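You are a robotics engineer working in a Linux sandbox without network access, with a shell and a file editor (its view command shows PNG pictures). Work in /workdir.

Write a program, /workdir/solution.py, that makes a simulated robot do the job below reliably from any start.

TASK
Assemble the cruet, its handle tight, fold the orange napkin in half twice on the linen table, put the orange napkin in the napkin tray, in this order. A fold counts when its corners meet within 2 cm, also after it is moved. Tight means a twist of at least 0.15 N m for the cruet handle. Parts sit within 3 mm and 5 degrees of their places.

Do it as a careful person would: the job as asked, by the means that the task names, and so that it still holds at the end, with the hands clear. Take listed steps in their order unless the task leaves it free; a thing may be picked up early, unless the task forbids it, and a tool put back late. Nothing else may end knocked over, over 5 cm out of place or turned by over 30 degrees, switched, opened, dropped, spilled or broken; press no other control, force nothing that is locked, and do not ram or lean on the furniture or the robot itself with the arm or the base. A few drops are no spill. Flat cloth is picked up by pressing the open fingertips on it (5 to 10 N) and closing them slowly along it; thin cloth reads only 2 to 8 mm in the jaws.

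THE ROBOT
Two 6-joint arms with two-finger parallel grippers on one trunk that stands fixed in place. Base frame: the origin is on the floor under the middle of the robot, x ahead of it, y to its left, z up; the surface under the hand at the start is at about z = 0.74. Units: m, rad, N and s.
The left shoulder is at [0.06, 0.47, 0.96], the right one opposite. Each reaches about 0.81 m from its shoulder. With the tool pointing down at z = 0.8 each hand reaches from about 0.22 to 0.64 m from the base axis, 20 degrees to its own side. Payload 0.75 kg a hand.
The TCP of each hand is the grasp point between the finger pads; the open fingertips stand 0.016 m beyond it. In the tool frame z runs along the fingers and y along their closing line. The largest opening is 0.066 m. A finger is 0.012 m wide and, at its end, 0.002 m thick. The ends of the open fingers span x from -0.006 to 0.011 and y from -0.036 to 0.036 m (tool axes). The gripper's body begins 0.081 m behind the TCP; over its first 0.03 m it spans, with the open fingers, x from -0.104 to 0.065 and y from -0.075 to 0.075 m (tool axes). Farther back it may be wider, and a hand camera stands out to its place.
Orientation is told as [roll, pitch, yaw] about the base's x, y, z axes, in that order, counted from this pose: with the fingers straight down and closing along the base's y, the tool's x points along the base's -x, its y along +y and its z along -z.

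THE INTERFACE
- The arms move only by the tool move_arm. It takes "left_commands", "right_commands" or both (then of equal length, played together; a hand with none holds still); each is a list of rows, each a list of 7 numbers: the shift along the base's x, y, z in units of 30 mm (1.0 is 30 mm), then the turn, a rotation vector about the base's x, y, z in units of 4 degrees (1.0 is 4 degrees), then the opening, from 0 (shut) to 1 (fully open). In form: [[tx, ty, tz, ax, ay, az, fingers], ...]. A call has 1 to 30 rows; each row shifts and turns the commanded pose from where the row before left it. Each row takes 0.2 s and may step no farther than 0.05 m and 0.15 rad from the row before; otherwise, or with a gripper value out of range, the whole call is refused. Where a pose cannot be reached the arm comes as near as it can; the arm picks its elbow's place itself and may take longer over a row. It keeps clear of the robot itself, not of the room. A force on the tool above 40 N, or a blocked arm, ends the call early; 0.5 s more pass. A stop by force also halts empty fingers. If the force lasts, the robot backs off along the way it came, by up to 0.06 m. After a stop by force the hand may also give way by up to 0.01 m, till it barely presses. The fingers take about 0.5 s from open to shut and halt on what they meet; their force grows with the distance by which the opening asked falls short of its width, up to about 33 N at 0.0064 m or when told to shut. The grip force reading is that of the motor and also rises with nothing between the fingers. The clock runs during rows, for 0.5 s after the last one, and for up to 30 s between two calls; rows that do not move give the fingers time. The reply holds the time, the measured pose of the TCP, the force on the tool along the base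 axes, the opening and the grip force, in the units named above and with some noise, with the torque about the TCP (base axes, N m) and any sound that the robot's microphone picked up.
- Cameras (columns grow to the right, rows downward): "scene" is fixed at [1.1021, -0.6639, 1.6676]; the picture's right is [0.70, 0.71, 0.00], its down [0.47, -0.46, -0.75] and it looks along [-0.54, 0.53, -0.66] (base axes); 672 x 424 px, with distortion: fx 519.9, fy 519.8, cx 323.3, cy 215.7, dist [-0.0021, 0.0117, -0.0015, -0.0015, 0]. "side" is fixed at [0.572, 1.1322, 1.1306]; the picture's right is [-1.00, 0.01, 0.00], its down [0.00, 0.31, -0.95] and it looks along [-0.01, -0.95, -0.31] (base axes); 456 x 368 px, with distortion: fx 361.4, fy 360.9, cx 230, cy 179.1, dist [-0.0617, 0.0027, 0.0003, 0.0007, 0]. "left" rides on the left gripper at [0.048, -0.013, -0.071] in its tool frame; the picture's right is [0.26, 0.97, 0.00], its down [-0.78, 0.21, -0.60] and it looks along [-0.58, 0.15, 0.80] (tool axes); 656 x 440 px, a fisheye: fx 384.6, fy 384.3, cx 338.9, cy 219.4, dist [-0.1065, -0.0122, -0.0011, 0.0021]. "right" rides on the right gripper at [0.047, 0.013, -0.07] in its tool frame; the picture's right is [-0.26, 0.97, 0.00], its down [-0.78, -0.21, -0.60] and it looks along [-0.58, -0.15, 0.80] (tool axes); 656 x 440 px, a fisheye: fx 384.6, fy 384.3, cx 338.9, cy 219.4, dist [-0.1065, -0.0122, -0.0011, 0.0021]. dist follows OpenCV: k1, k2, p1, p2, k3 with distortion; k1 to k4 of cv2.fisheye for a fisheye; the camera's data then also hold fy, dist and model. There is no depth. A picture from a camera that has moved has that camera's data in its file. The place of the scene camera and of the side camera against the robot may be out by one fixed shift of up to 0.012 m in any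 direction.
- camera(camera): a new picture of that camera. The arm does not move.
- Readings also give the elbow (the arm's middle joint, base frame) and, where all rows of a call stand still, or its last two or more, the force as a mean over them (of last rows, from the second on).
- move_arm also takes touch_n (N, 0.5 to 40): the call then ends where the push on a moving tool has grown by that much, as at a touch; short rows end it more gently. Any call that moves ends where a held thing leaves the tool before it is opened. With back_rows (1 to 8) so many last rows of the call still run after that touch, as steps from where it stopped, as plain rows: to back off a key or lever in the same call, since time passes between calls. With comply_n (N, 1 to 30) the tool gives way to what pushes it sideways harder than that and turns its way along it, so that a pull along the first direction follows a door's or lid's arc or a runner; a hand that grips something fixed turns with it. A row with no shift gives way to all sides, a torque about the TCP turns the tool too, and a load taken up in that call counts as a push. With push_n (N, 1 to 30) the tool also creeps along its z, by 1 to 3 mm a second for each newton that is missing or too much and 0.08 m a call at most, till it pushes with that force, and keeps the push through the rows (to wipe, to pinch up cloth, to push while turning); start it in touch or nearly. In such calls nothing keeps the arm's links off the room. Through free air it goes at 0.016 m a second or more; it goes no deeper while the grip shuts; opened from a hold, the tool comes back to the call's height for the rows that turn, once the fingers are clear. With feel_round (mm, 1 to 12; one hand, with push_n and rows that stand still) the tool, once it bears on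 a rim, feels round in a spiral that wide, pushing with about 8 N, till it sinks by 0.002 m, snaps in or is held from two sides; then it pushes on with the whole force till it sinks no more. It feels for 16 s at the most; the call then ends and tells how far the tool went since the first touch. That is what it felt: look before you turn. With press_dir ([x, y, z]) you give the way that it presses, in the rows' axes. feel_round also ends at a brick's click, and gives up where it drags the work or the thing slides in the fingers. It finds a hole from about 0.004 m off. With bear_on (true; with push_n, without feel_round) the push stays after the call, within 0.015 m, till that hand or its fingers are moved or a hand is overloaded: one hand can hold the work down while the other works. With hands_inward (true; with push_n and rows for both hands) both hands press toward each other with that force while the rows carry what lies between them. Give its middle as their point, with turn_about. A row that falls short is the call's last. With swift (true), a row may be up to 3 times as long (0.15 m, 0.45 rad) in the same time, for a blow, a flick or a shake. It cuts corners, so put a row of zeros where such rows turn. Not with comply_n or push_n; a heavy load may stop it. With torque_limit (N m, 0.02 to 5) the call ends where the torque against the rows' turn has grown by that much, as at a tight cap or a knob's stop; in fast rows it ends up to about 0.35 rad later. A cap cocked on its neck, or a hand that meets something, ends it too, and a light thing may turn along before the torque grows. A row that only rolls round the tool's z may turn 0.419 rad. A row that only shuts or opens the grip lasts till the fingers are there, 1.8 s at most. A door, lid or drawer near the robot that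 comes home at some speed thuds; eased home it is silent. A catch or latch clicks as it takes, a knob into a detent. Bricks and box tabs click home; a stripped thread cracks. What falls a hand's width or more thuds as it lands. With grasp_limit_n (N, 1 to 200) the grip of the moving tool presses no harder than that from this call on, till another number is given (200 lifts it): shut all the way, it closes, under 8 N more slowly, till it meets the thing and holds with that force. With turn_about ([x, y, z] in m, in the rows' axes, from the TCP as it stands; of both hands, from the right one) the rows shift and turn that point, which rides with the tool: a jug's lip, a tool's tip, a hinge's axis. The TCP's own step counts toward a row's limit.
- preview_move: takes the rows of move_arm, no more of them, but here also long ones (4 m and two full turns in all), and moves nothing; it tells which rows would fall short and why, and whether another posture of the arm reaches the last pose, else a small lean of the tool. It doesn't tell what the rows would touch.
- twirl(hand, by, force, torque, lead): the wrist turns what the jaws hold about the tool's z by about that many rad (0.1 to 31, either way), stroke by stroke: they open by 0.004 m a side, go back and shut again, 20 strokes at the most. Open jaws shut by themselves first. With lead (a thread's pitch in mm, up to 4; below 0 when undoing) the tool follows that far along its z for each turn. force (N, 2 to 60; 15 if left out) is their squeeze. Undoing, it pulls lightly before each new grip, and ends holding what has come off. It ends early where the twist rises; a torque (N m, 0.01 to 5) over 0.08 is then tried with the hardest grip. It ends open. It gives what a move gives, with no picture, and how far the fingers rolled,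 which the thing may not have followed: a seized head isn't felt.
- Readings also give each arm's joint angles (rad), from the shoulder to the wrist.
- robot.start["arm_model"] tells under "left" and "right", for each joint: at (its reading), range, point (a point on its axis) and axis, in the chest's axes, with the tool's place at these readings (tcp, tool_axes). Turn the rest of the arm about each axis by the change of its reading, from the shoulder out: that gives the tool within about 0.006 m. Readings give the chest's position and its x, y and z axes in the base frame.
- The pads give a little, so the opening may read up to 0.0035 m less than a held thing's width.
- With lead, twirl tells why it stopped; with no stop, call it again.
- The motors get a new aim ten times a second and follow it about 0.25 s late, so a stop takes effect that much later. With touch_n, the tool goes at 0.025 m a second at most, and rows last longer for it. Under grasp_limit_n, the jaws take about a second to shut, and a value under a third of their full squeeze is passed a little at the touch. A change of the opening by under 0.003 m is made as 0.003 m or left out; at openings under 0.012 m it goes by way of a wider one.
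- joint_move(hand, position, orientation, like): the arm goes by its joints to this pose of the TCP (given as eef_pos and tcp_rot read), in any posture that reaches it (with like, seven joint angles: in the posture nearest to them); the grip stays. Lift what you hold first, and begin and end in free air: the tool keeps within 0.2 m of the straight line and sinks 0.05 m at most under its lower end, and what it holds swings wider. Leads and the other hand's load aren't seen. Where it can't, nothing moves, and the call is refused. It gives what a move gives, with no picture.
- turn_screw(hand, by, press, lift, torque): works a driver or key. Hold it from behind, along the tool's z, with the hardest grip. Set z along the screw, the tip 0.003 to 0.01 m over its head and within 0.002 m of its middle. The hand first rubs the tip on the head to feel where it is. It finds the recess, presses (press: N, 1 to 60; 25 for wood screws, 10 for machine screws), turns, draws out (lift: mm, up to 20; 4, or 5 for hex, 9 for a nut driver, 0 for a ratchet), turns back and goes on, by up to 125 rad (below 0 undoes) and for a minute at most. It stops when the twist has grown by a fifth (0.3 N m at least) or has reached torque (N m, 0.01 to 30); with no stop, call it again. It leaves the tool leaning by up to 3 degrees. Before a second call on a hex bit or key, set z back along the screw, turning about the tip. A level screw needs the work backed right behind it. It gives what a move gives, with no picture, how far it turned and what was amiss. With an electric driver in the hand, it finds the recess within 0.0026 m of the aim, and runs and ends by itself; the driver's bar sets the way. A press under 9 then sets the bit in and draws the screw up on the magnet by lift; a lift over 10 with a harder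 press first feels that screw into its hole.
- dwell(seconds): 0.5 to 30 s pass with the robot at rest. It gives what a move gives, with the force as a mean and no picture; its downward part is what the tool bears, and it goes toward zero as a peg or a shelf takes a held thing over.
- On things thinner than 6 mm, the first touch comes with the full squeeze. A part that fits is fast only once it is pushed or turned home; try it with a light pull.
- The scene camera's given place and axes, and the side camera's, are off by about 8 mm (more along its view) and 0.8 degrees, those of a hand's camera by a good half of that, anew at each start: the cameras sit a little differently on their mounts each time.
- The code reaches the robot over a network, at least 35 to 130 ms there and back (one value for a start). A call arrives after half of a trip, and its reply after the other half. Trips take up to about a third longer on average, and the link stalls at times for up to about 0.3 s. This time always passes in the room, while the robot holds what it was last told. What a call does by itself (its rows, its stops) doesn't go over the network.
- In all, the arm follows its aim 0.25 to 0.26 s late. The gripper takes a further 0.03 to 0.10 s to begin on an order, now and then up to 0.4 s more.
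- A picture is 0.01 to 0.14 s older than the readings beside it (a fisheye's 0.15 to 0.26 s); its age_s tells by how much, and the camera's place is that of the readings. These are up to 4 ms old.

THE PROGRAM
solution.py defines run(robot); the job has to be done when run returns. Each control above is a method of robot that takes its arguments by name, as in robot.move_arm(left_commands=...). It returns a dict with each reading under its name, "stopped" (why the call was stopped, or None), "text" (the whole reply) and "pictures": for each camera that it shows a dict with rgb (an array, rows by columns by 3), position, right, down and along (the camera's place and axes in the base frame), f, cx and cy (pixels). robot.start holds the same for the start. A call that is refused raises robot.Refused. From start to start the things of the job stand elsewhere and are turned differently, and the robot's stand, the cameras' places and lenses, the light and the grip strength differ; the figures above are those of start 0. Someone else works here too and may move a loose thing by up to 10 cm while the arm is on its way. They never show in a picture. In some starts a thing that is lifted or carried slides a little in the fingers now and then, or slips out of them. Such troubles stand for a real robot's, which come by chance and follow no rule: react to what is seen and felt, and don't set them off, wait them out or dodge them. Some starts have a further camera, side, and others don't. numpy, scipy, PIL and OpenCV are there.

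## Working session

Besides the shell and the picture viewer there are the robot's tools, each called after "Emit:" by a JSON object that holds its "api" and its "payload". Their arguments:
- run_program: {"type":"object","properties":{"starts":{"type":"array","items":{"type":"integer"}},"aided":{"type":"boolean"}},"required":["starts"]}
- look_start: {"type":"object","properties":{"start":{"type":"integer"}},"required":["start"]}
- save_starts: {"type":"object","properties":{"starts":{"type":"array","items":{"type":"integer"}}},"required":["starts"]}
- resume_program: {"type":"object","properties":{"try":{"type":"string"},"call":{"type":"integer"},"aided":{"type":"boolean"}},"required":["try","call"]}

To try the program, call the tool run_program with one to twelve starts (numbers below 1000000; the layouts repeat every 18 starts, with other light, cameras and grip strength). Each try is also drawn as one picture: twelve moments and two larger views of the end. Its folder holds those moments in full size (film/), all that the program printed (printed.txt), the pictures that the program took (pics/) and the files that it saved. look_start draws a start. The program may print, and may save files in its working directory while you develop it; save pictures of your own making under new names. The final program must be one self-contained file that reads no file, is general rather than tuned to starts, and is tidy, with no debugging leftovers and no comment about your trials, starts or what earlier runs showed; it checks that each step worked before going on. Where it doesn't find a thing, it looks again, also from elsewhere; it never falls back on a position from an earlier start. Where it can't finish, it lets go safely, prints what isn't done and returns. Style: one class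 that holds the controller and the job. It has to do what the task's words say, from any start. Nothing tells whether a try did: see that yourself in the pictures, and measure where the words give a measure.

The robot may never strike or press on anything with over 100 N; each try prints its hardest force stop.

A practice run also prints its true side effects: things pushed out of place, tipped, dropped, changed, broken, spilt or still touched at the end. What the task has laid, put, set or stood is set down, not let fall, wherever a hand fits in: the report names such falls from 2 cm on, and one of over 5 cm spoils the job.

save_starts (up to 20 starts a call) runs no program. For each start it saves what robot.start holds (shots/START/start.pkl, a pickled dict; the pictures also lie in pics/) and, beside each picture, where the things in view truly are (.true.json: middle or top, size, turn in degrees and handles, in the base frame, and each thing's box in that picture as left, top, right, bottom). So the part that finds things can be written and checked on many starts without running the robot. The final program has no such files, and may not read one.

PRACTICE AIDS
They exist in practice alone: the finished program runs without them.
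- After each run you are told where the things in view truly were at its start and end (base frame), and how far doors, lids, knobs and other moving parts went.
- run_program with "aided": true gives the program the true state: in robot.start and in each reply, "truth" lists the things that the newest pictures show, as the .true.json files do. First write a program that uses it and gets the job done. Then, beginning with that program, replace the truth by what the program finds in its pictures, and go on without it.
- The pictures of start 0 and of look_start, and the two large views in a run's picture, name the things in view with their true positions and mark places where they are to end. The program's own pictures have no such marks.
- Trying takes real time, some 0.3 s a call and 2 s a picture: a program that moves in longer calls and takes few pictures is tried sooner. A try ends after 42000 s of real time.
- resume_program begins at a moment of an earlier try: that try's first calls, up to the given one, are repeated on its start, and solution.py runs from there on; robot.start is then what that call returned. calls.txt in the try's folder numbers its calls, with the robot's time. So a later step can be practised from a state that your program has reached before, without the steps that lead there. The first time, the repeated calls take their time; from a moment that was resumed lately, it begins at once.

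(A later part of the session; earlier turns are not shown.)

```bash
cd /workdir && cat src/10_head.py src/30_control.py
```

```text
"""Assemble the cruet, fold the orange napkin twice and lay it in the napkin tray."""
import re
from itertools import cycle
from types import SimpleNamespace as Record

import cv2
import numpy as np
from scipy.optimize import least_squares
from scipy.spatial.transform import Rotation

HANDS = ("left", "right")
UP = np.array([0.0, 0.0, 1.0])
UPRIGHT = np.eye(3)
FINGERS_DOWN = np.diag([-1.0, 1.0, -1.0])
JOINTS = [0, 1, 3, 4, 5, 6]           # the readings that belong to real joints
OPENING = 0.066
TIP = 0.016                           # fingertips beyond the TCP
TIPS = np.array([0.0033, 0, TIP])     # their middle, in the tool frame
TABLE_Z = 0.74
TRAY_Z = TABLE_Z + 0.004              # floor of the cruet tray
CLOTH_Z = TABLE_Z + 0.001
SIDE = {"left": 1, "right": -1}

# A joint rests off its aim by its sag and its friction; both grow with gravity's lever (m).
SAG = np.array([0.0, 0.026, 0.018, 0.063, 0.040, 0.0])
FRICTION = np.array([0.0045, 0.001, 0.0, 0.0033, 0.0024, 0.0057])
FRICTION_BY_LEVER = np.array([0.0, 0.0154, 0.028, 0.058, 0.018, 0.0])

# How far an arm may be from its model (joints, shift, base tilt, turn of its camera), and the scene camera.
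ARM_DOUBT = np.r_[np.radians([1.2, 0.5, 0.5, 3, 3, 3]), [0.004] * 3, np.radians([0.3, 0.3, 0.4, 0.4, 0.4])]
SCENE_DOUBT = np.r_[[0.01] * 3, [0.012] * 3]

# How far a thing's place (3) and turn (3) may be from where it is expected.
ROUGH = [0.02, 0.02, 0.01, 0.06, 0.06, 0.2]
STANDING = [0.01, 0.01, 0.0015, 0.002, 0.002, 0.1]
GRIPPED = [0.005, 0.001, 0.005, 0.004, 0.04, 0.001]

# Merits of a match between a shape and a picture.
LIKELY, SURE = 0.45, 0.6
NO_MATCH = Record(merit=0.0)

# Straight edges of a finger's silhouette and two convex blocks that cover it:
# tool frame, y counted outward from the pad.
FINGER_EDGES = np.array([[(15.48, 17.39, -20), (8.2, 1.69, 16)],
                         [(7.5, 0.07, 15.86), (-1, 0.07, 15.86)],
                         [(-1.62, 0.07, 15.86), (-15.74, 3.94, -25)]]) / 1000
FINGER_BLOCKS = np.array([
    [(8.5, 0, 16), (-2, 0, 16), (8.5, 2, 16), (-2, 2, 16),
     (20, 5, -42), (20, 28, -42), (-22, 5, -42), (-22, 28, -42)],
    [(-22, 5, -42), (-22, 30, -42), (28, 6, -45), (28, 32, -45),
     (28, 7, -64), (28, 32, -64), (-32, 8, -70), (-32, 45, -70)]]) / 1000


def turned_shape(solids, circles, rims=()):
    """A thing made of upright tubes (x, y, inner r, outer r, z0, z1) with circular edges (x, y, r, z)."""
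    return Record(solids=np.array(solids) / 1000, circles=np.array([*rims, *circles]) / 1000, rims=len(rims))


def pot_shape(r):
    return turned_shape([(0, 0, 0, r, 0, 46), (0, 0, 0, 0.8 * r, 52, 58)],
                        [(0, 0, 0.8 * r, 58), (0, 0, 0.8 * r, 52), (0, 0, r, 46), (0, 0, r, 1.3)])


# grip_z: height of the fingertips on the part; seat: its place on the stand (m).
PARTS = {
    "column": Record(shape=turned_shape([(0, 0, 0, 10.3, 0, 55)], [(0, 0, 10.3, 55), (0, 0, 3.1, 55), (0, 0, 10.3, 0)]),
                     radius=0.0103, height=0.055, grip_z=0.02, seat=np.array([0, 0, 0.012]), colour="brown"),
    "handle": Record(shape=turned_shape([(0, 0, 0, 12.5, 20, 35.7), (0, 0, 0, 11, 0, 10.5), (0, 0, 0, 9, 36, 39)],
                                        [(0, 0, 12.5, 35.7), (0, 0, 12.5, 20), (0, 0, 11, 10.5), (0, 0, 11, 0)]),
                     radius=0.0125, height=0.041, grip_z=0.007, seat=np.array([0, 0, 0.067]), colour="gold"),
    "mustard": Record(shape=pot_shape(23.9), radius=0.024, height=0.062, grip_z=0.02,
                      seat=np.array([-0.0333, -0.0333, 0.012]), colour="gold"),
    "oregano": Record(shape=pot_shape(18.4), radius=0.0185, height=0.062, grip_z=0.02,
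                      seat=np.array([-0.0333, 0.0333, 0.012]), colour="green"),
    "pepper": Record(shape=pot_shape(20.9), radius=0.021, height=0.062, grip_z=0.02,
                     seat=np.array([0.0333, 0.0333, 0.012]), colour="black"),
    "salt": Record(shape=pot_shape(16), radius=0.016, height=0.062, grip_z=0.02,
                   seat=np.array([0.0333, -0.0333, 0.012]), colour="white"),
}
POTS = ("mustard", "oregano", "pepper", "salt")
RINGS = [(*PARTS[name].seat[:2] * 1000, PARTS[name].radius * 1000 + 4) for name in POTS]
RING_Z = 0.024
ROD_Z = 0.078
THREAD_Z = 0.070
CLEAR_Z = TRAY_Z + ROD_Z + 0.013      # above all of the cruet but its fitted handle
STAND_RADIUS = 0.0764
STAND = turned_shape(
    [(0, 0, 0, 76.4, 9, 12), (0, 0, 0, 2.8, 12, 76)] + [(x, y, r - 3.5, r, 12, 24) for x, y, r in RINGS],
    [(0, 0, 76.4, 12.3)] + [(x, y, r - inset, z) for x, y, r in RINGS for inset, z in ((3.5, 24), (0, 12.3), (3.5, 12))],
    [(x, y, r, 24) for x, y, r in RINGS])
BRASS = np.array([0.3, 0.7, -0.8])    # colour weights under which a ring's rim stands out

# Strokes that screw the handle on; for the last one the pads, which hold best, lie on its knob.
RUN_DOWN = Record(angle=4.0, step=0.135, grip_z=0.01, push=0.003)
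NIP_UP = Record(angle=0.6, step=0.03, grip_z=0.022, push=0.007)
TIGHT = 0.15

HALF = 0.177                          # of the napkin's side
RIM, RIM_Z = 0.23, TABLE_Z + 0.03     # the napkin tray's rim

# Where the arms reach well: the middle of the open napkin's near hem and of the folded one's, each facing
# into the cloth, and the point to which the strip's end is drawn before it is turned over.
OPEN_HEM = Record(origin=np.array([0.352, -0.01, CLOTH_Z]), yaw=0.0)
FOLDED_HEM = Record(origin=np.array([0.456, -0.1, CLOTH_Z]), yaw=0.94)
FAR_END = Record(origin=np.array([0.48, -0.05, CLOTH_Z]), yaw=-0.25)
RAISED_CORNER = np.array([0.395, -0.115, TABLE_Z + 0.16])
STRIP = 0.168

# How the napkin lies after no, one and two folds.
SPREAD = Record(name="open", size=(2 * HALF, 2 * HALF), yaw=OPEN_HEM.yaw)
HALVED = Record(name="folded in half", size=(2 * HALF, HALF), yaw=FOLDED_HEM.yaw - np.pi / 2)
QUARTERED = Record(name="folded twice", size=(HALF, HALF), yaw=FAR_END.yaw)
CREEP = (-0.0055, -0.007, 0.009)


def under(slants, rolls, gap=0.03, opening=0.06, height=0.005, grip=(0.025, 0.024), swivel=0.0, lean=0.0,
          pitch=0.78, spin=0.0):
    """A way to slip the lower finger under a raised hem.

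    slants, rolls: of the hand against the hem, as it enters and as it grips; gap: from the raised point;
    height: of the lower finger's tip; grip: how far from the corner's two edges; swivel: further slant for the grip;
    lean: of the hand as it looks for the corner; pitch, spin: of the tool."""
    return Record(**locals())


UNDER_PLEAT = under((0.65, 0.25), (0.5, 0.0), opening=0.055)
UNDER_CORNER = under((0.78, 0.3), (0.6, 0.0), gap=0.078, opening=OPENING, height=0.007)
UNDER_FOLD = under((0.7, 0.5), (0.8, 0.0), gap=0.008, height=0.007, grip=(0.022, 0.024), swivel=0.65)
UNDER_PAIR = under((0.79, 0.79), (0.55, 0.55), grip=(0.022, 0.024), lean=0.35, pitch=0.7, spin=np.pi)
UNDER_SIDE = under((0.28, 0.0), (0.35, 0.0), opening=0.055, grip=(0.028, 0.085), spin=np.pi)

# Depths and tilts with which the first fold is scooped up, one after the other until both layers come.
BITES = ((0.048, (0.0, 0.03)), (0.056, (0.02, 0.02)))

# Paths of the fingertips (ahead, height, pitch and the left hand's roll), with a look before each new leg.
LAYING_OUT = ((-0.02, 0.342), (0.06, 0.292), (0.16, 0.19, 0.1))
LAYING_BACK = ((0.175, 0.128, 0.2), (0.125, 0.09, 0.5), (0.065, 0.035, 0.4, 0.1))
LAYING_ANEW = ((0.1, 0.085, 0.4), (0.165, 0.16, 0.15), (0.165, 0.135, 0.2), (0.12, 0.1, 0.5), (0.065, 0.043, 0.4, 0.1))
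LAYING_DOWN = ((0.029, 0.012, 0.15),)
FLIPPING = (((-0.205, 0.17, -0.15),),
            ((-0.168, 0.158, -0.35), (-0.1, 0.092, -0.5), (-0.07, 0.06, -0.5)),
            ((-0.038, 0.022, -0.55), (-0.024, 0.006, -0.55)))
CARRYING = ((-0.17, 0.085, 0.7), (-0.06, 0.08, 0.7), (0.02, 0.05, 0.6), (0.05, 0.014, 0.3))


class Unfinished(Exception):
    """A step that could not be done."""


class Missed(Unfinished):
    """A try at the napkin that failed and may be made again."""


class Job:
    """The controller of both arms and the steps of the job."""

    def __init__(self, robot):
        self.robot = robot
        self.reading = robot.start
        self.arms = {hand: self.arm_record(hand) for hand in HANDS}
        self.stand = None             # pose of the cruet stand
        self.places = {}              # foot of each part where it was last seen
        self.handled = set()          # the parts that have been in the hand
        self.seated = set()           # the parts that are on the stand
        self.sightings = []           # views with the pixels of landmarks in them
        self.marks = {}               # where each landmark lies
        self.scene_error = np.zeros(6)
        self.held = None              # pose of the part in the right hand, in the tool frame
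        self.napkin = None            # its outline where it was last seen
        self.taken = {}               # the pose in which each hand last shut on the napkin
        self.span = 0.0               # between the fingertips that hold the napkin's hem
        self.bites = cycle(BITES)     # how the fold is scooped up next
        self.grips = {}               # how each hand holds its corner

    # ---- Arms ----

    def arm_record(self, hand):
        start = self.robot.start
        model, chest = start["arm_model"][hand], np.array(start["chest position"])
        chain = Record(rest=np.array(model["at"])[JOINTS], points=np.array(model["point"])[JOINTS] + chest,
                       axes=unit(np.array(model["axis"])[JOINTS]), tcp=np.array(model["tcp"]) + chest,
                       tool=turn(turn_vector(np.array(model["tool_axes"]).T)))
        arm = Record(read=chain, true=chain, skew=np.zeros(3), senses=np.zeros(6), aim=self.read_pose(hand),
                     opening=OPENING, ranges=np.array(model["range"])[JOINTS])
        picture = start["pictures"][hand]
        tcp, tool = arm.aim
        arm.mount = (tool.T @ (picture["position"] - tcp), tool.T @ self.camera_axes(picture))
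        return arm

    def read_pose(self, hand):
        return (np.array(self.reading[hand + "_eef_pos"]),
                Rotation.from_euler("xyz", self.reading[hand + "_tcp_rot"]).as_matrix() @ FINGERS_DOWN)

    def angles(self, hand):
        return inverse(self.arms[hand].read, self.read_pose(hand), np.array(self.reading[hand + "_joint angles"])[JOINTS])

    def pose(self, hand):
        """Where the tool truly is."""
        return forward(self.arms[hand].true, self.angles(hand))[:2]

    def tips(self, hand):
        place, tool = self.pose(hand)
        return place + tool @ TIPS

    def reaches(self, hand, pose):
        arm = self.arms[hand]
        if overreach(arm.true, pose, 0.98).any():
            return False
        angles = inverse(arm.true, pose, self.angles(hand))
        return np.minimum(angles - arm.ranges[:, 0], arm.ranges[:, 1] - angles).min() > 0.025

    def tips_at(self, hand, place, tool, axis=None):
        """The pose with the fingertips at a place; to reach it the tool leans about an axis, or its closing line."""
        axis = tool[:, 1] if axis is None else axis
        tools = [turn(lean * axis) @ tool for lean in sorted(np.arange(-35, 36) * 0.04, key=abs)]
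        poses = [(place - leaning @ TIPS, leaning) for leaning in tools if leaning[2, 2] < -0.7]
        return next((pose for pose in poses if self.reaches(hand, pose)),
                    min(poses, key=lambda pose: norm(overreach(self.arms[hand].true, pose, 0.9))))

    def width(self, hand):
        return self.reading[hand + "_grip_width"]

    def send(self, aims, **options):
        """Play commanded poses, one a row, in as many calls as it takes; returns why it stopped early, if it did."""
        for first in range(0, max(map(len, aims.values())), 30):
            stopped = self.play({hand: poses[first:first + 30] for hand, poses in aims.items()}, **options)
            if stopped:
                return stopped
        return None

    def play(self, aims, openings=(), **options):
        """One call of move_arm, keeping track of the pose and the opening that each hand is left aiming at."""
        passed = {hand: [self.arms[hand].aim] for hand in aims}
        for hand, poses in aims.items():
            arm, rows = self.arms[hand], []
            for row, (place, tool) in enumerate(poses):
                arm.opening = openings[row] if row < len(openings) else arm.opening
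                shift, spin = place - arm.aim[0], turn_vector(tool @ arm.aim[1].T)
                shift, spin = shift / max(1, norm(shift) / 0.049), spin / max(1, norm(spin) / 0.148)
                rows.append([*map(float, shift / 0.03), *map(float, spin / np.radians(4)), float(arm.opening / OPENING)])
                arm.aim = arm.aim[0] + shift, turn(spin) @ arm.aim[1]
                passed[hand].append(arm.aim)
            options[hand + "_commands"] = rows
        self.reading = self.robot.move_arm(**options)
        stopped = self.reading["stopped"] or "".join(self.reading["text"].partition("out of reach")[1:]).split("\n")[0]
        for hand in aims if stopped else ():
            arm, (place, tool) = self.arms[hand], self.read_pose(hand)
            if "row's line" in stopped or not self.reading["stopped"]:
                row = int(re.search(r"rows? (\d+)", stopped)[1])
                start, end = passed[hand][row - 1:row + 1]
                way = unit(end[0] - start[0]) * (norm(end[0] - start[0]) > 1e-6)
                arm.aim = end[0] + way * ((place - end[0]) @ way), end[1]
            else:
                arm.aim = place, tool
        return stopped

    def follow(self, paths, rest=1, **options):
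        """Lead the hands through true poses, one a row, with their joints' sag and friction made up for."""
        aims = {}
        for hand, path in paths.items():
            arm, angles, aims[hand] = self.arms[hand], self.angles(hand), []
            for pose in path:
                wanted = inverse(arm.true, pose, angles)
                arm.senses = np.clip(arm.senses + (wanted - angles) / 0.001, -1, 1)
                angles = wanted
                led = np.clip(angles + joint_lead(arm.read, angles, arm.senses), *(arm.ranges + [0.025, -0.025]).T)
                aims[hand].append(forward(arm.read, led)[:2])
            aims[hand] += aims[hand][-1:] * rest
        return self.send(aims, **options)

    def move(self, *goals, step=0.025, **options):
        """Move in straight lines through goals, each a dict of a true pose for every hand that takes part."""
        paths = {hand: [self.pose(hand)] for hand in goals[0]}
        for goal in goals:
            count = max(max(norm(goal[hand][0] - path[-1][0]) / step,
                            norm(turn_vector(goal[hand][1] @ path[-1][1].T)) / 0.11) for hand, path in paths.items())
            for hand, path in paths.items():
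                path += between(path[-1], goal[hand], int(count) + 1)
        return self.follow({hand: path[1:] for hand, path in paths.items()}, **options)

    def settle(self, hand, pose, point, within=0.0006):
        """Come down on a pose in the same way again and again, aiming off by the last miss of a point of the tool."""
        arm, (place, axes) = self.arms[hand], pose
        angles = inverse(arm.true, pose, self.angles(hand))
        arm.senses = np.where(inverse(arm.true, (place - 0.01 * UP, axes), angles) < angles, -1.0, 1.0)
        for attempt in range(8):
            angles = inverse(arm.true, (place, axes), angles)
            back = angles + joint_lead(arm.read, angles, -arm.senses) - 0.006 * arm.senses
            ahead = angles + joint_lead(arm.read, angles, arm.senses)
            self.send({hand: [forward(arm.read, back + (ahead - back) * t)[:2] for t in (0, 0, 0.6, 0.85, 1, 1)]})
            tcp, tool = self.pose(hand)
            miss = pose[0] - tcp + (pose[1] - tool) @ point
            if norm(miss * [1, 1, 0.3]) < within + 0.00005 * attempt:
                break
            place = place + miss / min(attempt + 1.3, 3)

    def lower(self, hand, depth, step=0.002, **options):
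        """Shift the aim truly straight down, so that the joints keep their lead."""
        arm = self.arms[hand]
        aim = inverse(arm.read, arm.aim, self.angles(hand))
        tcp, tool = forward(arm.true, aim)[:2]
        path = between((tcp, tool), (tcp - depth * UP, tool), min(int(abs(depth) / step) + 1, 29))
        return self.send({hand: [forward(arm.read, inverse(arm.true, pose, aim))[:2] for pose in path + path[-1:]]},
                         **options)

    def roll(self, hand, angle, step, **options):
        """Turn the wrist alone, clockwise as the tool sees it."""
        place, tool = self.arms[hand].aim
        turns = np.linspace(0, angle, int(abs(angle) / step) + 2)[1:]
        return self.send({hand: [(place, tool @ turn(UP * a)) for a in turns]}, **options)

    def relax(self, hand):
        """Take the lead for friction out of the aim, so that the arm stays put when shaken."""
        arm, angles = self.arms[hand], self.angles(hand)
        arm.senses = np.zeros(6)
        self.send({hand: [forward(arm.read, angles + joint_lead(arm.read, angles, arm.senses))[:2]]})

    def stay(self, hands, rows, **options):
        return self.send({hand: [self.arms[hand].aim] * rows for hand in hands}, **options)

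    def set_opening(self, hands, opening, rows=3, **options):
        for hand in hands:
            self.arms[hand].opening = min(opening, OPENING)
        return self.stay(hands, rows, **options)

    def reset_aim(self, hand):
        """In free air, give the arm an absolute aim, so that the commanded pose is known exactly."""
        place, tool = self.read_pose(hand)
        place = place + 0.01 * UP
        try:
            self.reading = self.robot.joint_move(hand=hand, position=place.tolist(),
                                                 orientation=list(self.reading[hand + "_tcp_rot"]),
                                                 like=list(self.reading[hand + "_joint angles"]))
        except self.robot.Refused:
            return
        self.arms[hand].aim = place, tool

    # ---- Cameras ----

    @staticmethod
    def camera_axes(picture):
        return turn(turn_vector(np.array([picture["right"], picture["down"], picture["along"]]).T))

    def look(self, camera):
        """A new picture with its camera's true pose and a mask of the pixels that show the room."""
        picture = self.robot.camera(camera=camera)["pictures"][camera]
        rgb = np.asarray(picture["rgb"], np.float32)
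        view = Record(camera=camera, rgb=rgb, image=cv2.GaussianBlur(255 * (rgb / 255) ** 0.75, (0, 0), 0.7),
                      focal=np.array([picture["f"], picture.get("fy", picture["f"])]),
                      centre=np.array([picture["cx"], picture["cy"]]), dist=np.array(picture.get("dist", [0.0] * 5)),
                      fisheye=picture.get("model") == "fisheye",
                      given=(np.array(picture["position"]), self.camera_axes(picture)))
        free = np.zeros(rgb.shape[:2], np.float32)
        free[1:-1, 1:-1] = 1
        if camera in HANDS:
            view.angles = self.angles(camera)
            view.place, view.axes = self.arms[camera].mount
            for side in (-1, 1):
                for block in (FINGER_BLOCKS + [0, self.width(camera) / 2, 0]) * [1, side, 1]:
                    cloud = np.linspace(block[:, None], block[None], 6).reshape(-1, 3)
                    cv2.fillConvexPoly(free, cv2.convexHull(project(view, cloud).astype(np.int32)), 0)
        view.free = cv2.erode(free, np.ones((7, 7)))
        return self.located(view)

    def located(self, view):
        """The view with its camera's pose as the calibration now has it."""
        if view.camera in HANDS:
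            arm = self.arms[view.camera]
            tcp, tool = forward(arm.true, view.angles)[:2]
            skewed = tool @ turn(arm.skew)
            view.place, view.axes = tcp + TIP * tool[:, 2] + skewed @ (arm.mount[0] - TIP * UP), skewed @ arm.mount[1]
        else:
            view.place, view.axes = view.given[0] + self.scene_error[:3], turn(self.scene_error[3:]) @ view.given[1]
        return view

    def calibrate_camera(self, hand):
        """Find the hand camera's place on the tool from the dark fingers' edges; returns the share that fits."""
        arm, view = self.arms[hand], self.look(hand)
        view.place, view.axes = arm.mount
        points, tangents = [], []
        for side in (-1, 1):
            for start, end in (FINGER_EDGES + [0, self.width(hand) / 2, 0]) * [1, side, 1]:
                points.append(np.linspace(start, end, 22)[1:-1])
                tangents.append(np.tile((end - start) * side, (20, 1)))
        points, tangents = np.vstack(points), np.vstack(tangents)
        normals = edge_normals(view, points, tangents)[1]
        ticks = np.arange(-0.016, 0.0161, 0.001)
        shifts = np.stack(np.meshgrid(ticks, ticks[4:-4], ticks), -1).reshape(-1, 1, 3)
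        pixels = project(view, points[::3] - shifts)
        light = np.log(cv2.GaussianBlur(view.rgb.max(2), (0, 0), 1.5) + 20)
        contrast = sample(light, pixels + 4 * normals[::3]) - sample(light, pixels - 4 * normals[::3])
        shift = shifts[np.clip(contrast, -0.8, 0.8).sum(1).argmax(), 0]
        for reach in (6, 3, 2):
            pixels, normals = edge_normals(view, points - shift, tangents)
            offsets, strength = find_edges(view.image, pixels, normals, reach, np.full((len(pixels), 3), -0.5))
            targets, good = pixels + normals * offsets[:, None], strength > 10
            fit = least_squares(lambda s: ((project(view, points - s) - targets) * normals).sum(1) * good, shift,
                                loss="soft_l1", f_scale=0.4, x_scale=0.001)
            shift = fit.x
        share = np.mean(good & (np.abs(fit.fun) < 1.2))
        if share > 0.6:
            arm.mount = arm.mount[0] + shift, arm.mount[1]
        return share

    def note_marks(self, view, marks):
        """Keep the pixels at which a view shows landmarks."""
        if marks:
            self.marks.update(marks)
            self.sightings.append((view, list(marks), project(view, list(marks.values()))))

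    def calibrate_arms(self):
        """Fit the arms' and cameras' errors to all landmarks seen; returns the share of sightings that agree."""
        doubt, names = np.r_[ARM_DOUBT, ARM_DOUBT, SCENE_DOUBT], list(self.marks)

        def misses(values):
            *arm_errors, self.scene_error = np.split(values[:len(doubt)] * doubt, [len(ARM_DOUBT), -6])
            for arm, errors in zip(self.arms.values(), arm_errors):
                arm.true, arm.skew = with_errors(arm.read, errors), errors[-3:]
            for name, place in zip(names, values[len(doubt):].reshape(-1, 2) / 100):
                self.marks[name] = at_height(place, self.marks[name][2])
            return np.concatenate([(project(self.located(view), [self.marks[name] for name in seen]) - pixels).ravel()
                                   for view, seen, pixels in self.sightings])

        def costs(values, scale):
            miss = misses(values)
            return np.r_[2 * np.sign(miss) * scale * np.sqrt(np.log1p((miss / scale) ** 2)), values[:len(doubt)]]

        values = np.r_[np.zeros(len(doubt)), np.ravel([self.marks[name][:2] for name in names]) * 100]
        for scale in (20.0, 1.5):
            values = least_squares(costs, values, args=(scale,), max_nfev=25).x
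        return np.mean(np.abs(misses(values)) < 2)
```

```bash
cd /workdir && cat src/50_cruet.py src/60_napkin_see.py src/80_run.py
```

```text
    # ---- Assembling the cruet ----

    def carry(self, pose, height):
        """Take the right hand up to a height, across and down to a pose."""
        tcp, tool = self.pose("right")
        return self.move({"right": (at_height(tcp, max(height, tcp[2])), tool)},
                         {"right": (at_height(pose[0], max(height, pose[0][2])), pose[1])}, {"right": pose})

    def rise(self, hand, height, step=0.015):
        tcp, tool = self.pose(hand)
        return self.move({hand: (tcp + UP * height, tool)}, step=step)

    def holds(self, name):
        return abs(self.width("right") + 0.0015 - 2 * PARTS[name].radius) < 0.0035

    def held_pose(self):
        tcp, tool = self.pose("right")
        return tcp + tool @ self.held[0], tool @ self.held[1]

    def clear_yaw(self, name, foot):
        """The yaw at which open fingers round a part keep farthest from all else."""
        tall = [solid for solid in self.solids(name) if solid[5] > foot[2] + PARTS[name].grip_z - 0.004]

        def room(yaw):
            spots = foot + np.outer([-0.05, -0.036, 0.036, 0.05], bearing(yaw + np.pi / 2))
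            gaps = [norm(spots[:, :2] - (x, y)).min() - outer for x, y, _, outer, _, _ in tall]
            return min(gaps + [0.022]) - 0.002 * abs(yaw - 0.3)

        return max(np.radians(np.arange(-75, 110, 5)), key=room)

    def take_stock(self, wanted):
        """Look over the cruet tray from one side after another for the wanted parts; returns those not seen."""
        fits = {name: NO_MATCH for name in PARTS if name not in self.seated}
        former = {name: self.places.pop(name) for name in fits if name in self.places}
        for yaw, back in ((0.0, 0.12), (0.0, 0.21), (-1.4, 0.1), (1.4, 0.13), (0.0, 0.0), (0.8, -0.03), (-0.9, -0.03)):
            self.carry(viewpoint(self.stand[0], 0.27, yaw, back), CLEAR_Z + 0.06)
            view = self.look("right")
            self.sight_stand(view)
            for name in [name for name in fits if name not in self.places]:
                fits[name] = max(fits[name], self.best_match(view, name), key=lambda fit: fit.merit)
                if fits[name].merit >= SURE:
                    self.places[name] = fits[name].place
            if all(name in self.places for name in wanted):
                break
        self.places = {**former, **self.places, **{name: fit.place for name, fit in fits.items() if fit.merit > LIKELY}}
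        return [name for name in wanted if fits[name].merit <= LIKELY]

    def hover_over(self, name):
        """Bring the open fingers over a part, following it if it was moved; returns whether they are over it."""
        part = PARTS[name]
        self.arms["right"].opening = min(OPENING, 2 * part.radius + 0.022)
        for _ in range(4):
            foot = self.places[name]
            height = max(CLEAR_Z, foot[2] + part.height + 0.013) + TIP
            self.carry((at_height(foot, height), pointing_down(self.clear_yaw(name, foot))), height + 0.01)
            if not self.sight_part(self.look("right"), name):
                self.take_stock([name])
            elif norm(self.places[name] - foot) < 0.006:
                return True
        return False

    def pick(self, name):
        """Grip a standing part; returns whether it is in the fingers."""
        if not self.hover_over(name):
            return False
        foot, axes = self.places[name], pointing_down(heading(-self.pose("right")[1][:, 0]))
        if self.move({"right": (foot + UP * (PARTS[name].grip_z + TIP), axes)}, step=0.006, touch_n=12):
            return False
        leaning = name in self.handled and norm(foot - self.seat(name)) < PARTS[name].radius + 0.01
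        if not (self.sight_part(self.look("right"), name) and norm(self.places[name] - foot) < 0.005):
            if not leaning:
                return False
            self.places[name] = foot
        tcp, tool = self.pose("right")
        self.held = (self.places[name] - tcp) @ tool * [1, 0, 1], turn([0, np.arctan2(*tool[2, [0, 2]]), 0])
        self.set_opening(["right"], 0, rows=4)
        self.handled.add(name)
        return self.holds(name)

    def holding_at(self, name, foot):
        """The tool pose that holds the part upright with its foot at a place."""
        axes = pointing_down(self.clear_yaw(name, at_height(foot, min(foot[2], self.seat(name)[2]))))
        axes = turn(np.cross(axes @ self.held[1][:, 2], UP)) @ axes
        return foot - axes @ self.held[0], axes

    def wiggle(self, hand, radius):
        """Lead the fingertips round in a small spiral by the wrist, whose joints stick least."""
        arm = self.arms[hand]
        aim = inverse(arm.read, arm.aim, self.angles(hand)) - arm.senses * FRICTION * [0, 0, 0, 1, 1, 0]
        spiral = [(radius * t / 0.27 + 0.003) * np.array([0, 0, 0, np.cos(14 * t), np.sin(14 * t), 0])
                  for t in np.linspace(0.2, 1, 16)]
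        self.send({hand: [forward(arm.read, aim + offset)[:2] for offset in spiral + [0, 0]]})

    def sink_to(self, z):
        """Lower the held part's foot to a height, wiggling it if it catches; returns whether it got there."""
        self.lower("right", self.held_pose()[0][2] - z)
        if self.held_pose()[0][2] > z + 0.002:
            self.wiggle("right", 0.0025)
        return self.held_pose()[0][2] < z + 0.002

    def is_down(self, name, level):
        """Whether the held part has reached a level, and not merely slid or swung in the fingers."""
        axis = self.held[1][:, 2]
        self.sight_held(self.look("right"), name)
        return self.held_pose()[0][2] < level + 0.004 and norm(self.held[1][:, 2] - axis) < 0.1

    def insert(self, name):
        """Carry the held part to the stand and lower it into its seat; returns whether it is down."""
        mouth = RING_Z if name in POTS else ROD_Z
        bottom = THREAD_Z if name == "handle" else PARTS[name].seat[2]
        height = CLEAR_Z + 0.008
        for _ in range(10):
            seat = self.seat(name)
            pose = self.holding_at(name, at_height(seat, height))
            self.carry(pose, pose[0][2])
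            view = self.look("right")
            if not self.holds(name) or not self.sight_held(view, name):
                return False
            if not self.sight_stand(view):
                self.rise("right", 0.08)
                self.places.pop(name)
                self.note_stand(self.find_stand(STANDING))
            level = self.stand[0][2] + mouth
            if norm(self.seat(name) - seat) > 0.006:
                height = CLEAR_Z + 0.008
            elif height > level + 0.014:
                height = level + 0.011
            else:
                self.settle("right", self.holding_at(name, at_height(self.seat(name), level + 0.004)), self.held[0])
                if self.holds(name) and self.sink_to(level - 0.007):
                    level = self.stand[0][2] + bottom
                    self.lower("right", self.held_pose()[0][2] - level + 0.002, step=0.004, touch_n=14)
                    if self.is_down(name, level):
                        return True
        return False

    def put_back(self, name, foot):
        """Stand the held part where it was taken from."""
        self.carry(self.holding_at(name, foot + 0.015 * UP), CLEAR_Z + self.held[0][2])
        self.lower("right", 0.02, touch_n=6)

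    def release(self, name):
        if self.holds(name):
            self.places[name] = self.held_pose()[0]
        self.relax("right")
        self.set_opening(["right"], 2 * PARTS[name].radius + 0.014, rows=4)
        self.rise("right", max(CLEAR_Z + TIP - self.pose("right")[0][2], 0.045))
        self.reset_aim("right")

    def sits(self, name):
        """Look whether a part stands upright in its seat."""
        view = self.look("right")
        if not (self.sight_stand(view) and self.sight_part(view, name)) and self.take_stock([name]):
            raise Unfinished(f"the {name} is not to be seen standing")
        return norm((self.places[name] - self.seat(name)) * [1, 1, 0.4]) < 0.0028

    def fit_part(self, name):
        for _ in range(6):
            lifted = self.pick(name)
            origin = self.places[name]
            try:
                lifted = lifted and not self.insert(name)
            finally:
                if lifted and self.holds(name):
                    self.put_back(name, origin)
                self.release(name)
            if self.sits(name):
                self.seated.add(name)
                return
        raise Unfinished(f"the {name} is not in its place on the stand")

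    def turn_handle(self, home, stroke, torque):
        """Grip the handle and turn it, bearing on it to keep the stand still; returns whether it took that twist."""
        self.roll("right", -stroke.angle / 2 - self.angles("right")[5], 0.145)
        self.sight_stand(self.look("right"))
        back = at_height(home - self.seat("handle"), 0)
        place = self.seat("handle") + back * min(0.15, 0.002 / max(norm(back), 0.001))
        pose = place + UP * (stroke.grip_z + TIP), pointing_down(heading(-self.pose("right")[1][:, 0]))
        self.carry(pose, pose[0][2])
        self.settle("right", pose, np.zeros(3))
        self.set_opening(["right"], 0, rows=4)
        self.lower("right", stroke.push)
        stopped = self.holds("handle") and self.roll("right", stroke.angle, stroke.step, torque_limit=torque)
        if stopped:
            self.roll("right", 0.07, 0.03)    # the wrist swings back after a stop
        else:
            self.relax("right")
        self.set_opening(["right"], 2 * PARTS["handle"].radius + 0.012, rows=4)
        if stopped:
            self.reset_aim("right")
        return "torque" in (stopped or "")

    def tighten(self):
        home = self.seat("handle")
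        tight = (any(self.turn_handle(home, RUN_DOWN, 0.08) for _ in range(10))
                 and any(self.turn_handle(home, NIP_UP, TIGHT + margin) for margin in (0.07, 0.03, 0.005)))
        self.rise("right", 0.05)
        if not tight:
            raise Unfinished("the handle does not get tight")

    def assemble_cruet(self):
        self.note_stand(self.find_stand(STANDING))
        missing = self.take_stock(PARTS)
        if missing:
            raise Unfinished("not to be seen: " + ", ".join(missing))
        for name in ("column", "pepper", "salt", "oregano", "mustard", "handle"):
            self.fit_part(name)
        self.tighten()
        self.note_stand(self.find_stand(STANDING))

    # ---- Seeing the napkin and its tray ----

    def stand_back(self, ahead=0.3, aside=0.24):
        self.move({hand: self.tips_at(hand, np.array([ahead, aside * SIDE[hand], TABLE_Z + 0.23]),
                                      pointing_down(-0.9 * SIDE[hand])) for hand in HANDS}, step=0.04)
        for hand in HANDS:
            self.reset_aim(hand)

    def overviews(self):
        """Pictures of the table from all cameras, with the hands somewhere else each time."""
        for spot in ((0.3, 0.24), (0.26, 0.4), (0.4, 0.45)):
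            self.stand_back(*spot)
            yield [self.look(camera) for camera in ("scene", *HANDS)]

    def find_napkin(self, shape):
        """The outline of the napkin, which has to lie flat in that shape."""
        for views in self.overviews():
            self.napkin = cloth_outline(views, shape.yaw)
            if self.napkin and np.abs(self.napkin.size - shape.size - 0.008).max() < 0.036:
                return self.napkin
        raise Unfinished(f"the napkin is not seen to lie {shape.name}")

    def check_unmoved(self, hands):
        """Before the fingers come down on the napkin, see that it still lies where it was found."""
        points = self.napkin.points[None, ::5]
        votes = sum(cloth_votes(view, points) / norm(points - view.place) for view in map(self.look, ("scene", *hands)))
        if np.mean(votes < 0) > 0.13:
            raise Missed("the napkin has been moved")

    def check_lifted(self, hand, start, end):
        """See that no layer has stayed on the table along a line from which the napkin was raised."""
        if np.mean(cloth_votes(self.look(hand), np.linspace(start, end, 20)[None]) > 0) > 0.4:
            raise Missed("a layer of the napkin has stayed on the table")

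    def find_tray(self):
        """The middle of the napkin tray's rim and the way across it that leads to the left."""
        for spot, yaw in (((0.45, 0.3), 0.0), ((0.45, 0.3), -1.57), ((0.45, 0.45), 0.0), ((0.6, 0.3), 0.0)):
            self.move({"left": viewpoint(at_height(spot, TABLE_Z), 0.25, yaw, 0.13)}, step=0.04)
            tray = square_rim([self.look("scene"), self.look("left")], at_height(spot, RIM_Z))
            if tray:
                return tray
        raise Unfinished("the napkin tray is not to be seen")

    # ---- The whole job ----

    def persist(self, step):
        """Do a step, beginning anew when the napkin was missed."""
        for attempts_left in (3, 2, 1, 0):
            try:
                return step()
            except Missed:
                if not attempts_left:
                    raise
                self.set_down()

    def run(self):
        steps = [("looking round", self.survey), ("assembling the cruet", self.assemble_cruet),
                 ("the napkin's first fold", self.first_fold), ("its second fold", self.second_fold),
                 ("putting it in the napkin tray", self.put_away)]
        try:
            while steps:
                self.persist(steps[0][1])
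                steps.pop(0)
            print("The cruet is assembled and the folded napkin lies in its tray.")
        except (Unfinished, self.robot.Refused) as trouble:
            print(f"Stopped because {trouble}. Not done: {', '.join(name for name, _ in steps)}.")
            self.set_down()
        self.stand_back()


def run(robot):
    Job(robot).run()
```

```bash
cd /workdir && cat dev/n4.py dev/x2.py; cat solution.py; cat tmp/whole.py; cat tmp/s.sh; cat tmp/sc2.py
```

```text
"""tracing on top of the napkin pipeline"""
from tr import *
import os,job
del Exp.tips
def variant():
    n=int(open('/workdir/tmp/variant').read()); open('/workdir/tmp/variant','w').write(str(n+1)); return n
def i(v): return str(np.round(np.array(v)*1e3).astype(int).tolist()).replace(', ',',')
def rel(f,p): return (p-at_height(f.origin,0))@turn(UP*f.yaw)
_fit=job.fit_edges
class N4(Trace):
    grips={}; stage=0; limit=.035; busy=('orange napkin',)
    def __init__(j,robot,state=None):
        super().__init__(robot,state); j.bites=cycle(BITES)
        for h in HANDS: j.arms[h].ranges=np.array([[-3.054,3.054],[-1.815,1.2217],[.035,3.107],[-3.054,3.054],[-1.83,2.199],[-3.054,3.054]])
        def fit(views,frame,path,*a):
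            r=_fit(views,frame,path,*a); C=j.T(False)[0]
            if not r: print(f'[{j.robot.n}] NO FIT',i(rel(frame,C))); return r
            K=np.array(path)[1:-1]; Q=rel(r,C)
            print(f'[{j.robot.n}] fit {r.merit:.2f} moved',i(rel(frame,r.origin)[:2]),i(r.yaw-frame.yaw),'true',*[f'{k}'+i(Q[k,:2]-p) for p in K for k in range(4) if norm(Q[k]-[*p,0])<.03]); j.frame=r
            return r
        job.fit_edges=fit
    def watch(j):
        j.busy=tuple(set(j.busy)|{'orange napkin'}); super().watch()
    def T(j,new=True):
        if new: j.robot.camera(camera='scene')
        t=j.robot.true('orange napkin')
        return (np.array(t['own_corners'])-UP*.74,t['top_z']-.74) if t else (np.zeros((4,3)),0)
    def W(j): return 'w'+i([j.width(h)*10 for h in HANDS])
    def state(j,l,yaw=None,new=True):
        C,top=j.T(new); M=turn(UP*(j.frame.yaw if yaw is None else yaw))[:,:2]
        pairs=((0,3),(1,2)) if j.stage<2 else ((3,2),(0,2),(1,2),(0,3),(0,1),(3,1)); g=max(norm(C[a]-C[b]) for a,b in pairs)
        print(f'[{j.robot.n}] ##',l,*[f'{a}-{b}'+i((C[a]-C[b])@M) for a,b in pairs[:3]],'z',i(C[:,2]),'gap',i(g),'top',i(top))
        return g
    def C(j,l,*cams):
        j.pics(*cams); C,top=j.T(); print(f'[{j.robot.n}]',l,i(C),j.W(),*[h[0]+i(j.tips(h)-UP*.74) for h in HANDS]); return C+UP*.74
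    def held_at(j,hand,new=False):
        C=j.T(new)[0]+UP*.74; return hand[0]+' '+' '.join(f'{k}'+i((C[k]-j.tips(hand))@j.pose(hand)[1]) for k in range(4) if norm(C[k]-j.tips(hand))<.07 and C[k,2]>.746)
    def find_napkin(j,*a,**k):
        n=super().find_napkin(*a,**k); C=j.T(False)[0]
        print(f'[{j.robot.n}] found',i(n.corners[:,:2]),'size',i(n.size),'yaw',round(n.yaw,2),'fill',round(n.area/n.size.prod(),2),'err',i([e for e in (norm((C-c)[:,:2]).min() for c in n.corners) if e<.06])); return n
    def find_tray(j):
        t=super().find_tray(); T=j.robot.true('napkin tray'); print(f'[{j.robot.n}] tray',round(t.merit,2),i(t.origin),round(np.degrees(t.yaw)),T and (i(T['centre']),T['yaw'])); return t
    def shut_on_lower_finger(j,h,corner,style):
        C=j.T(False)[0]; Q=rel(corner,C)
        print(f'[{j.robot.n}] margin',i(j.grips[h].margin),'moved',i(rel(corner,j.frame.origin)[1]),'tip',i(rel(corner,j.tips(h)-UP*.74-(j.width(h)/2+.002)*upper_side(j.pose(h)[1]))),*[f'{k}'+i(Q[k]) for k in range(4) if norm(Q[k])<.07]); return super().shut_on_lower_finger(h,corner,style)
    def shut(j,h,*a):
        super().shut(h,*a); print(f'[{j.robot.n}] shut',j.W(),j.held_at(h,True))
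    def set_down(j):
        print(f'[{j.robot.n}] FAIL set_down',sys.exc_info()[1]); super().set_down()
    def check_unmoved(j,hands):
        P=j.napkin.points[None,::5]; V=[]; look=j.look; j.look=lambda c:V.append(look(c)) or V[-1]
        try: super().check_unmoved(hands)
        finally: del j.look; v=sum(cloth_votes(x,P)/norm(P-x.place) for x in V); print(f'[{j.robot.n}] unmoved {np.mean(v<0):.3f} {np.mean(v>0):.2f}')
    def first_fold(j): j.save('cruet'); super().first_fold()
    def take_fold(j,*a):
        j.args=a; j.save('pair'); super().take_fold(*a)
    def take_hem(j,hem):
        j.hem=hem; j.save('take'); return super().take_hem(hem)
    def hang(j):
        j.save('two'); super().hang(); print('span',i(j.span),j.W(),j.held_at('left',True),j.held_at('right')); j.save('hang')
    def drop_flaps(j,poses,*a):
        j.T(); print(f'[{j.robot.n}] drop',j.W(),*[j.held_at(h)+' at'+i(rel(j.frame,j.tips(h))-UP*.74) for h in poses],i(rel(j.frame,j.T(False)[0])[1:3]) if j.stage==1 else ''); super().drop_flaps(poses,*a)
    def lay_folded(j,*a):
        r=super().lay_folded(*a); j.stage=1; j.state('fold1'); j.save('fold1'); return r
    def lay_leg(j,hem,leg):
        j.leg=leg
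        if leg is job.LAYING_ANEW: print(f'[{j.robot.n}] FAIL anew',i(rel(j.frame,j.T(False)[0])))
        return super().lay_leg(hem,leg)
    def lower_hem(j,*a,**k):
        V=[]; look=j.look; j.look=lambda c:V.append(look(c)) or V[-1]
        try: h=super().lower_hem(*a,**k)
        finally: del j.look
        A=np.arange(.13,.23,.001)
        if j.leg is job.LAYING_DOWN: print('   ## creep',i(rel(a[0],np.array([off(h,0,y) for y in (HALF,-HALF)]))[:,0]-.014),'fold at',i([A[cloth_votes(v,np.array([[off(h,x,y,.004) for x in A]]))[0]>0].max(initial=0) for v,y in zip(V[1:],(.15,-.15))]),'tips',*[i(rel(h,j.tips(x))[:2]) for x in HANDS])
        return h
    def flip_end(j,*a):
        j.args=a; j.save('held2'); r=super().flip_end(*a); j.stage=2; j.state(f'fold2 span {j.span:.3f}'); j.save('fold2'); return r
    def top_view(j):
        c=j.robot.true('orange napkin')['centre']; j.set_opening(HANDS,.066,1)
        j.move({'left':j.holding('left',np.array([c[0]-.06,c[1]+.07,.92]),pointing_down(-.9)),'right':j.holding('right',np.array([.3,-.24,.97]),pointing_down(.9))},step=.04); j.pics('left'); print('TOP',j.robot.n)
    def scoop(j,*a):
        super().scoop(*a)
        if j.stage==2: j.state('held3',new=False)
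    def lay_in_tray(j,*a):
        j.state('held4'); j.args=a; j.save('held4')
        super().lay_in_tray(*a); j.move({'left':viewpoint(at_height(a[1].origin,TABLE_Z),.2,0,.06)}); j.pics('left'); j.state('tray',0); print(j.robot.true('napkin tray')['centre'],i(np.array(j.robot.true('orange napkin')['corners'])-a[1].origin))
from n4 import *
class X(N4):
    depth=.048; tilts=(.0,.03); lean=.55; top=(.023,-.07,.06)
    def slip_under(j,h,c,style,entry):
        j.arms[h].opening=style.opening
        G=[{h:j.spade_pose(h,c,style,*p)} for p in ((-0.02, entry - 0.008, 0.035, 0), (-0.022, entry, style.height, 0), (0.018, entry, style.height, 0),(0.018, max(entry - 0.04, style.grip[1]), 0.006, 0.67), style.grip)]
        for g,s in ((G[:2],.025),(G[2:3],.01),(G[3:],.01)):
            j.move(*g,step=s); j.pics('left','right'); print(j.robot.n,h,j.W(),i(entry),*[i(x) for x in rel(c,j.T(False)[0])[[0,3]]])
    def take_pair(self, fold, pair):
        fold.origin = self.find_corner("left", fold, UNDER_PAIR)
        self.scoop("left", off(fold, 0.017, -self.depth), fold.yaw, self.tilts)
        top = off(fold, *self.top)
        self.move({"left": self.holding("left", top, turn(-self.lean * bearing(fold.yaw)) @ pointing_down(fold.yaw))}, step=0.015)
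        A=np.arange(0,.16,.002); v=cloth_votes(self.look('left'),np.array([[off(fold,x,-a,.005) for a in A] for x in (.005,.015,.025,.04)]))
        print(self.robot.n,'foot',i([A[r>0].min(initial=1) for r in v]),'wood',i([A[r<0].max(initial=0) for r in v]))
        pair.origin = self.take_corner("right", pair, top - 0.02 * bearing(fold.yaw), UNDER_FOLD).origin
    def flip_end(j): j.stretch(FAR_END, STRIP, -0.17, 0.09, 0.2, 0.42); j.pics('left','right'); print(j.robot.n,'span',i(j.span),j.held_at('right'))
    def find_napkin(j,s): return s is QUARTERED or super().find_napkin(s)
import sys; sys.path[:0]=['/workdir/dev']
from n4 import *
job.LAYING_BACK=((0.182, 0.12, 0.2), (0.125, 0.075, 0.5), (0.065, 0.025, 0.4, 0.1))
def run(robot): N4(robot).run()
import sys; sys.path[:0]=['/workdir/dev']
from n4 import *
def run(robot): N4(robot).run()
#!/bin/bash
# very short report
cd /workdir; for r in "$@"; do for d in runs/${r}*; do echo "== $d" $(grep SAVED $d/out.txt | grep -v "fit_part\|tighten" | awk '{print $2"@"$4}'); grep "##\|FAIL\|\*\*\|!!\|False\|NO FIT\|Error\|Stopped" $d/out.txt | grep -v "!!.*cruet handle\|!!.*orange\|bread\|0.080 -> False\|torque grew\|held[34]\|${SKIP:-zzzz}" | sed "s/\.0\b//g;s/ hand out of reach, approached as far as the arm can/ OOR/;s/out of reach, approached as far as the arm can/OOR/" | sed "s,: row [0-9]* (row [0-9]*: the arm would,,;s,; short by.*,," | cut -c1-120 | head -${HEAD:-12}; done; done
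import sys,re; sys.path[:0]=['/workdir','/workdir/dev']
from vw import *
R=[]
for r in sys.argv[1:]:
  for d in sorted(glob.glob(f'/workdir/runs/{r}*')):
    name=d.split('/')[-1]
    try: T=open(d+'/out.txt').read(); j=job_of(name+'/pair')
    except: continue
    T=T[T.find('## fold1')+1:]; n=int(re.search(r'\[(\d+)\] shut',T)[1]); f=j.args[0]
    L=[e[2] for e in load(d) if e[0]=='move_arm' and n-4<=e[2]['n']<=n]; k=max(i for i,e in enumerate(L) if e['left_grip_width']>.05); o=[]
    for e in (L[k],L[-1]):
        j.reading=e; p,t=j.pose('left'); w=j.width('left'); tip=j.tips('left'); pin=(tip-t[:,1]*w/2-at_height(f.origin,.74))@turn(UP*f.yaw)
        o.append('pin %4.0f %5.1f %4.1f tilt %5.0f F %5.1f Tx %5.2f'%(*pin*1e3,-t[2,1]*1e3,e['left_wrist_force'][2],np.array(e['left_wrist_torque'])@bearing(f.yaw)))
    R.append((w,name[-11:].replace('start',''),*o,len(L)-k))
for w,*x in sorted(R): print('%.1f'%(w*1e3),*x,sep=' | ')
```

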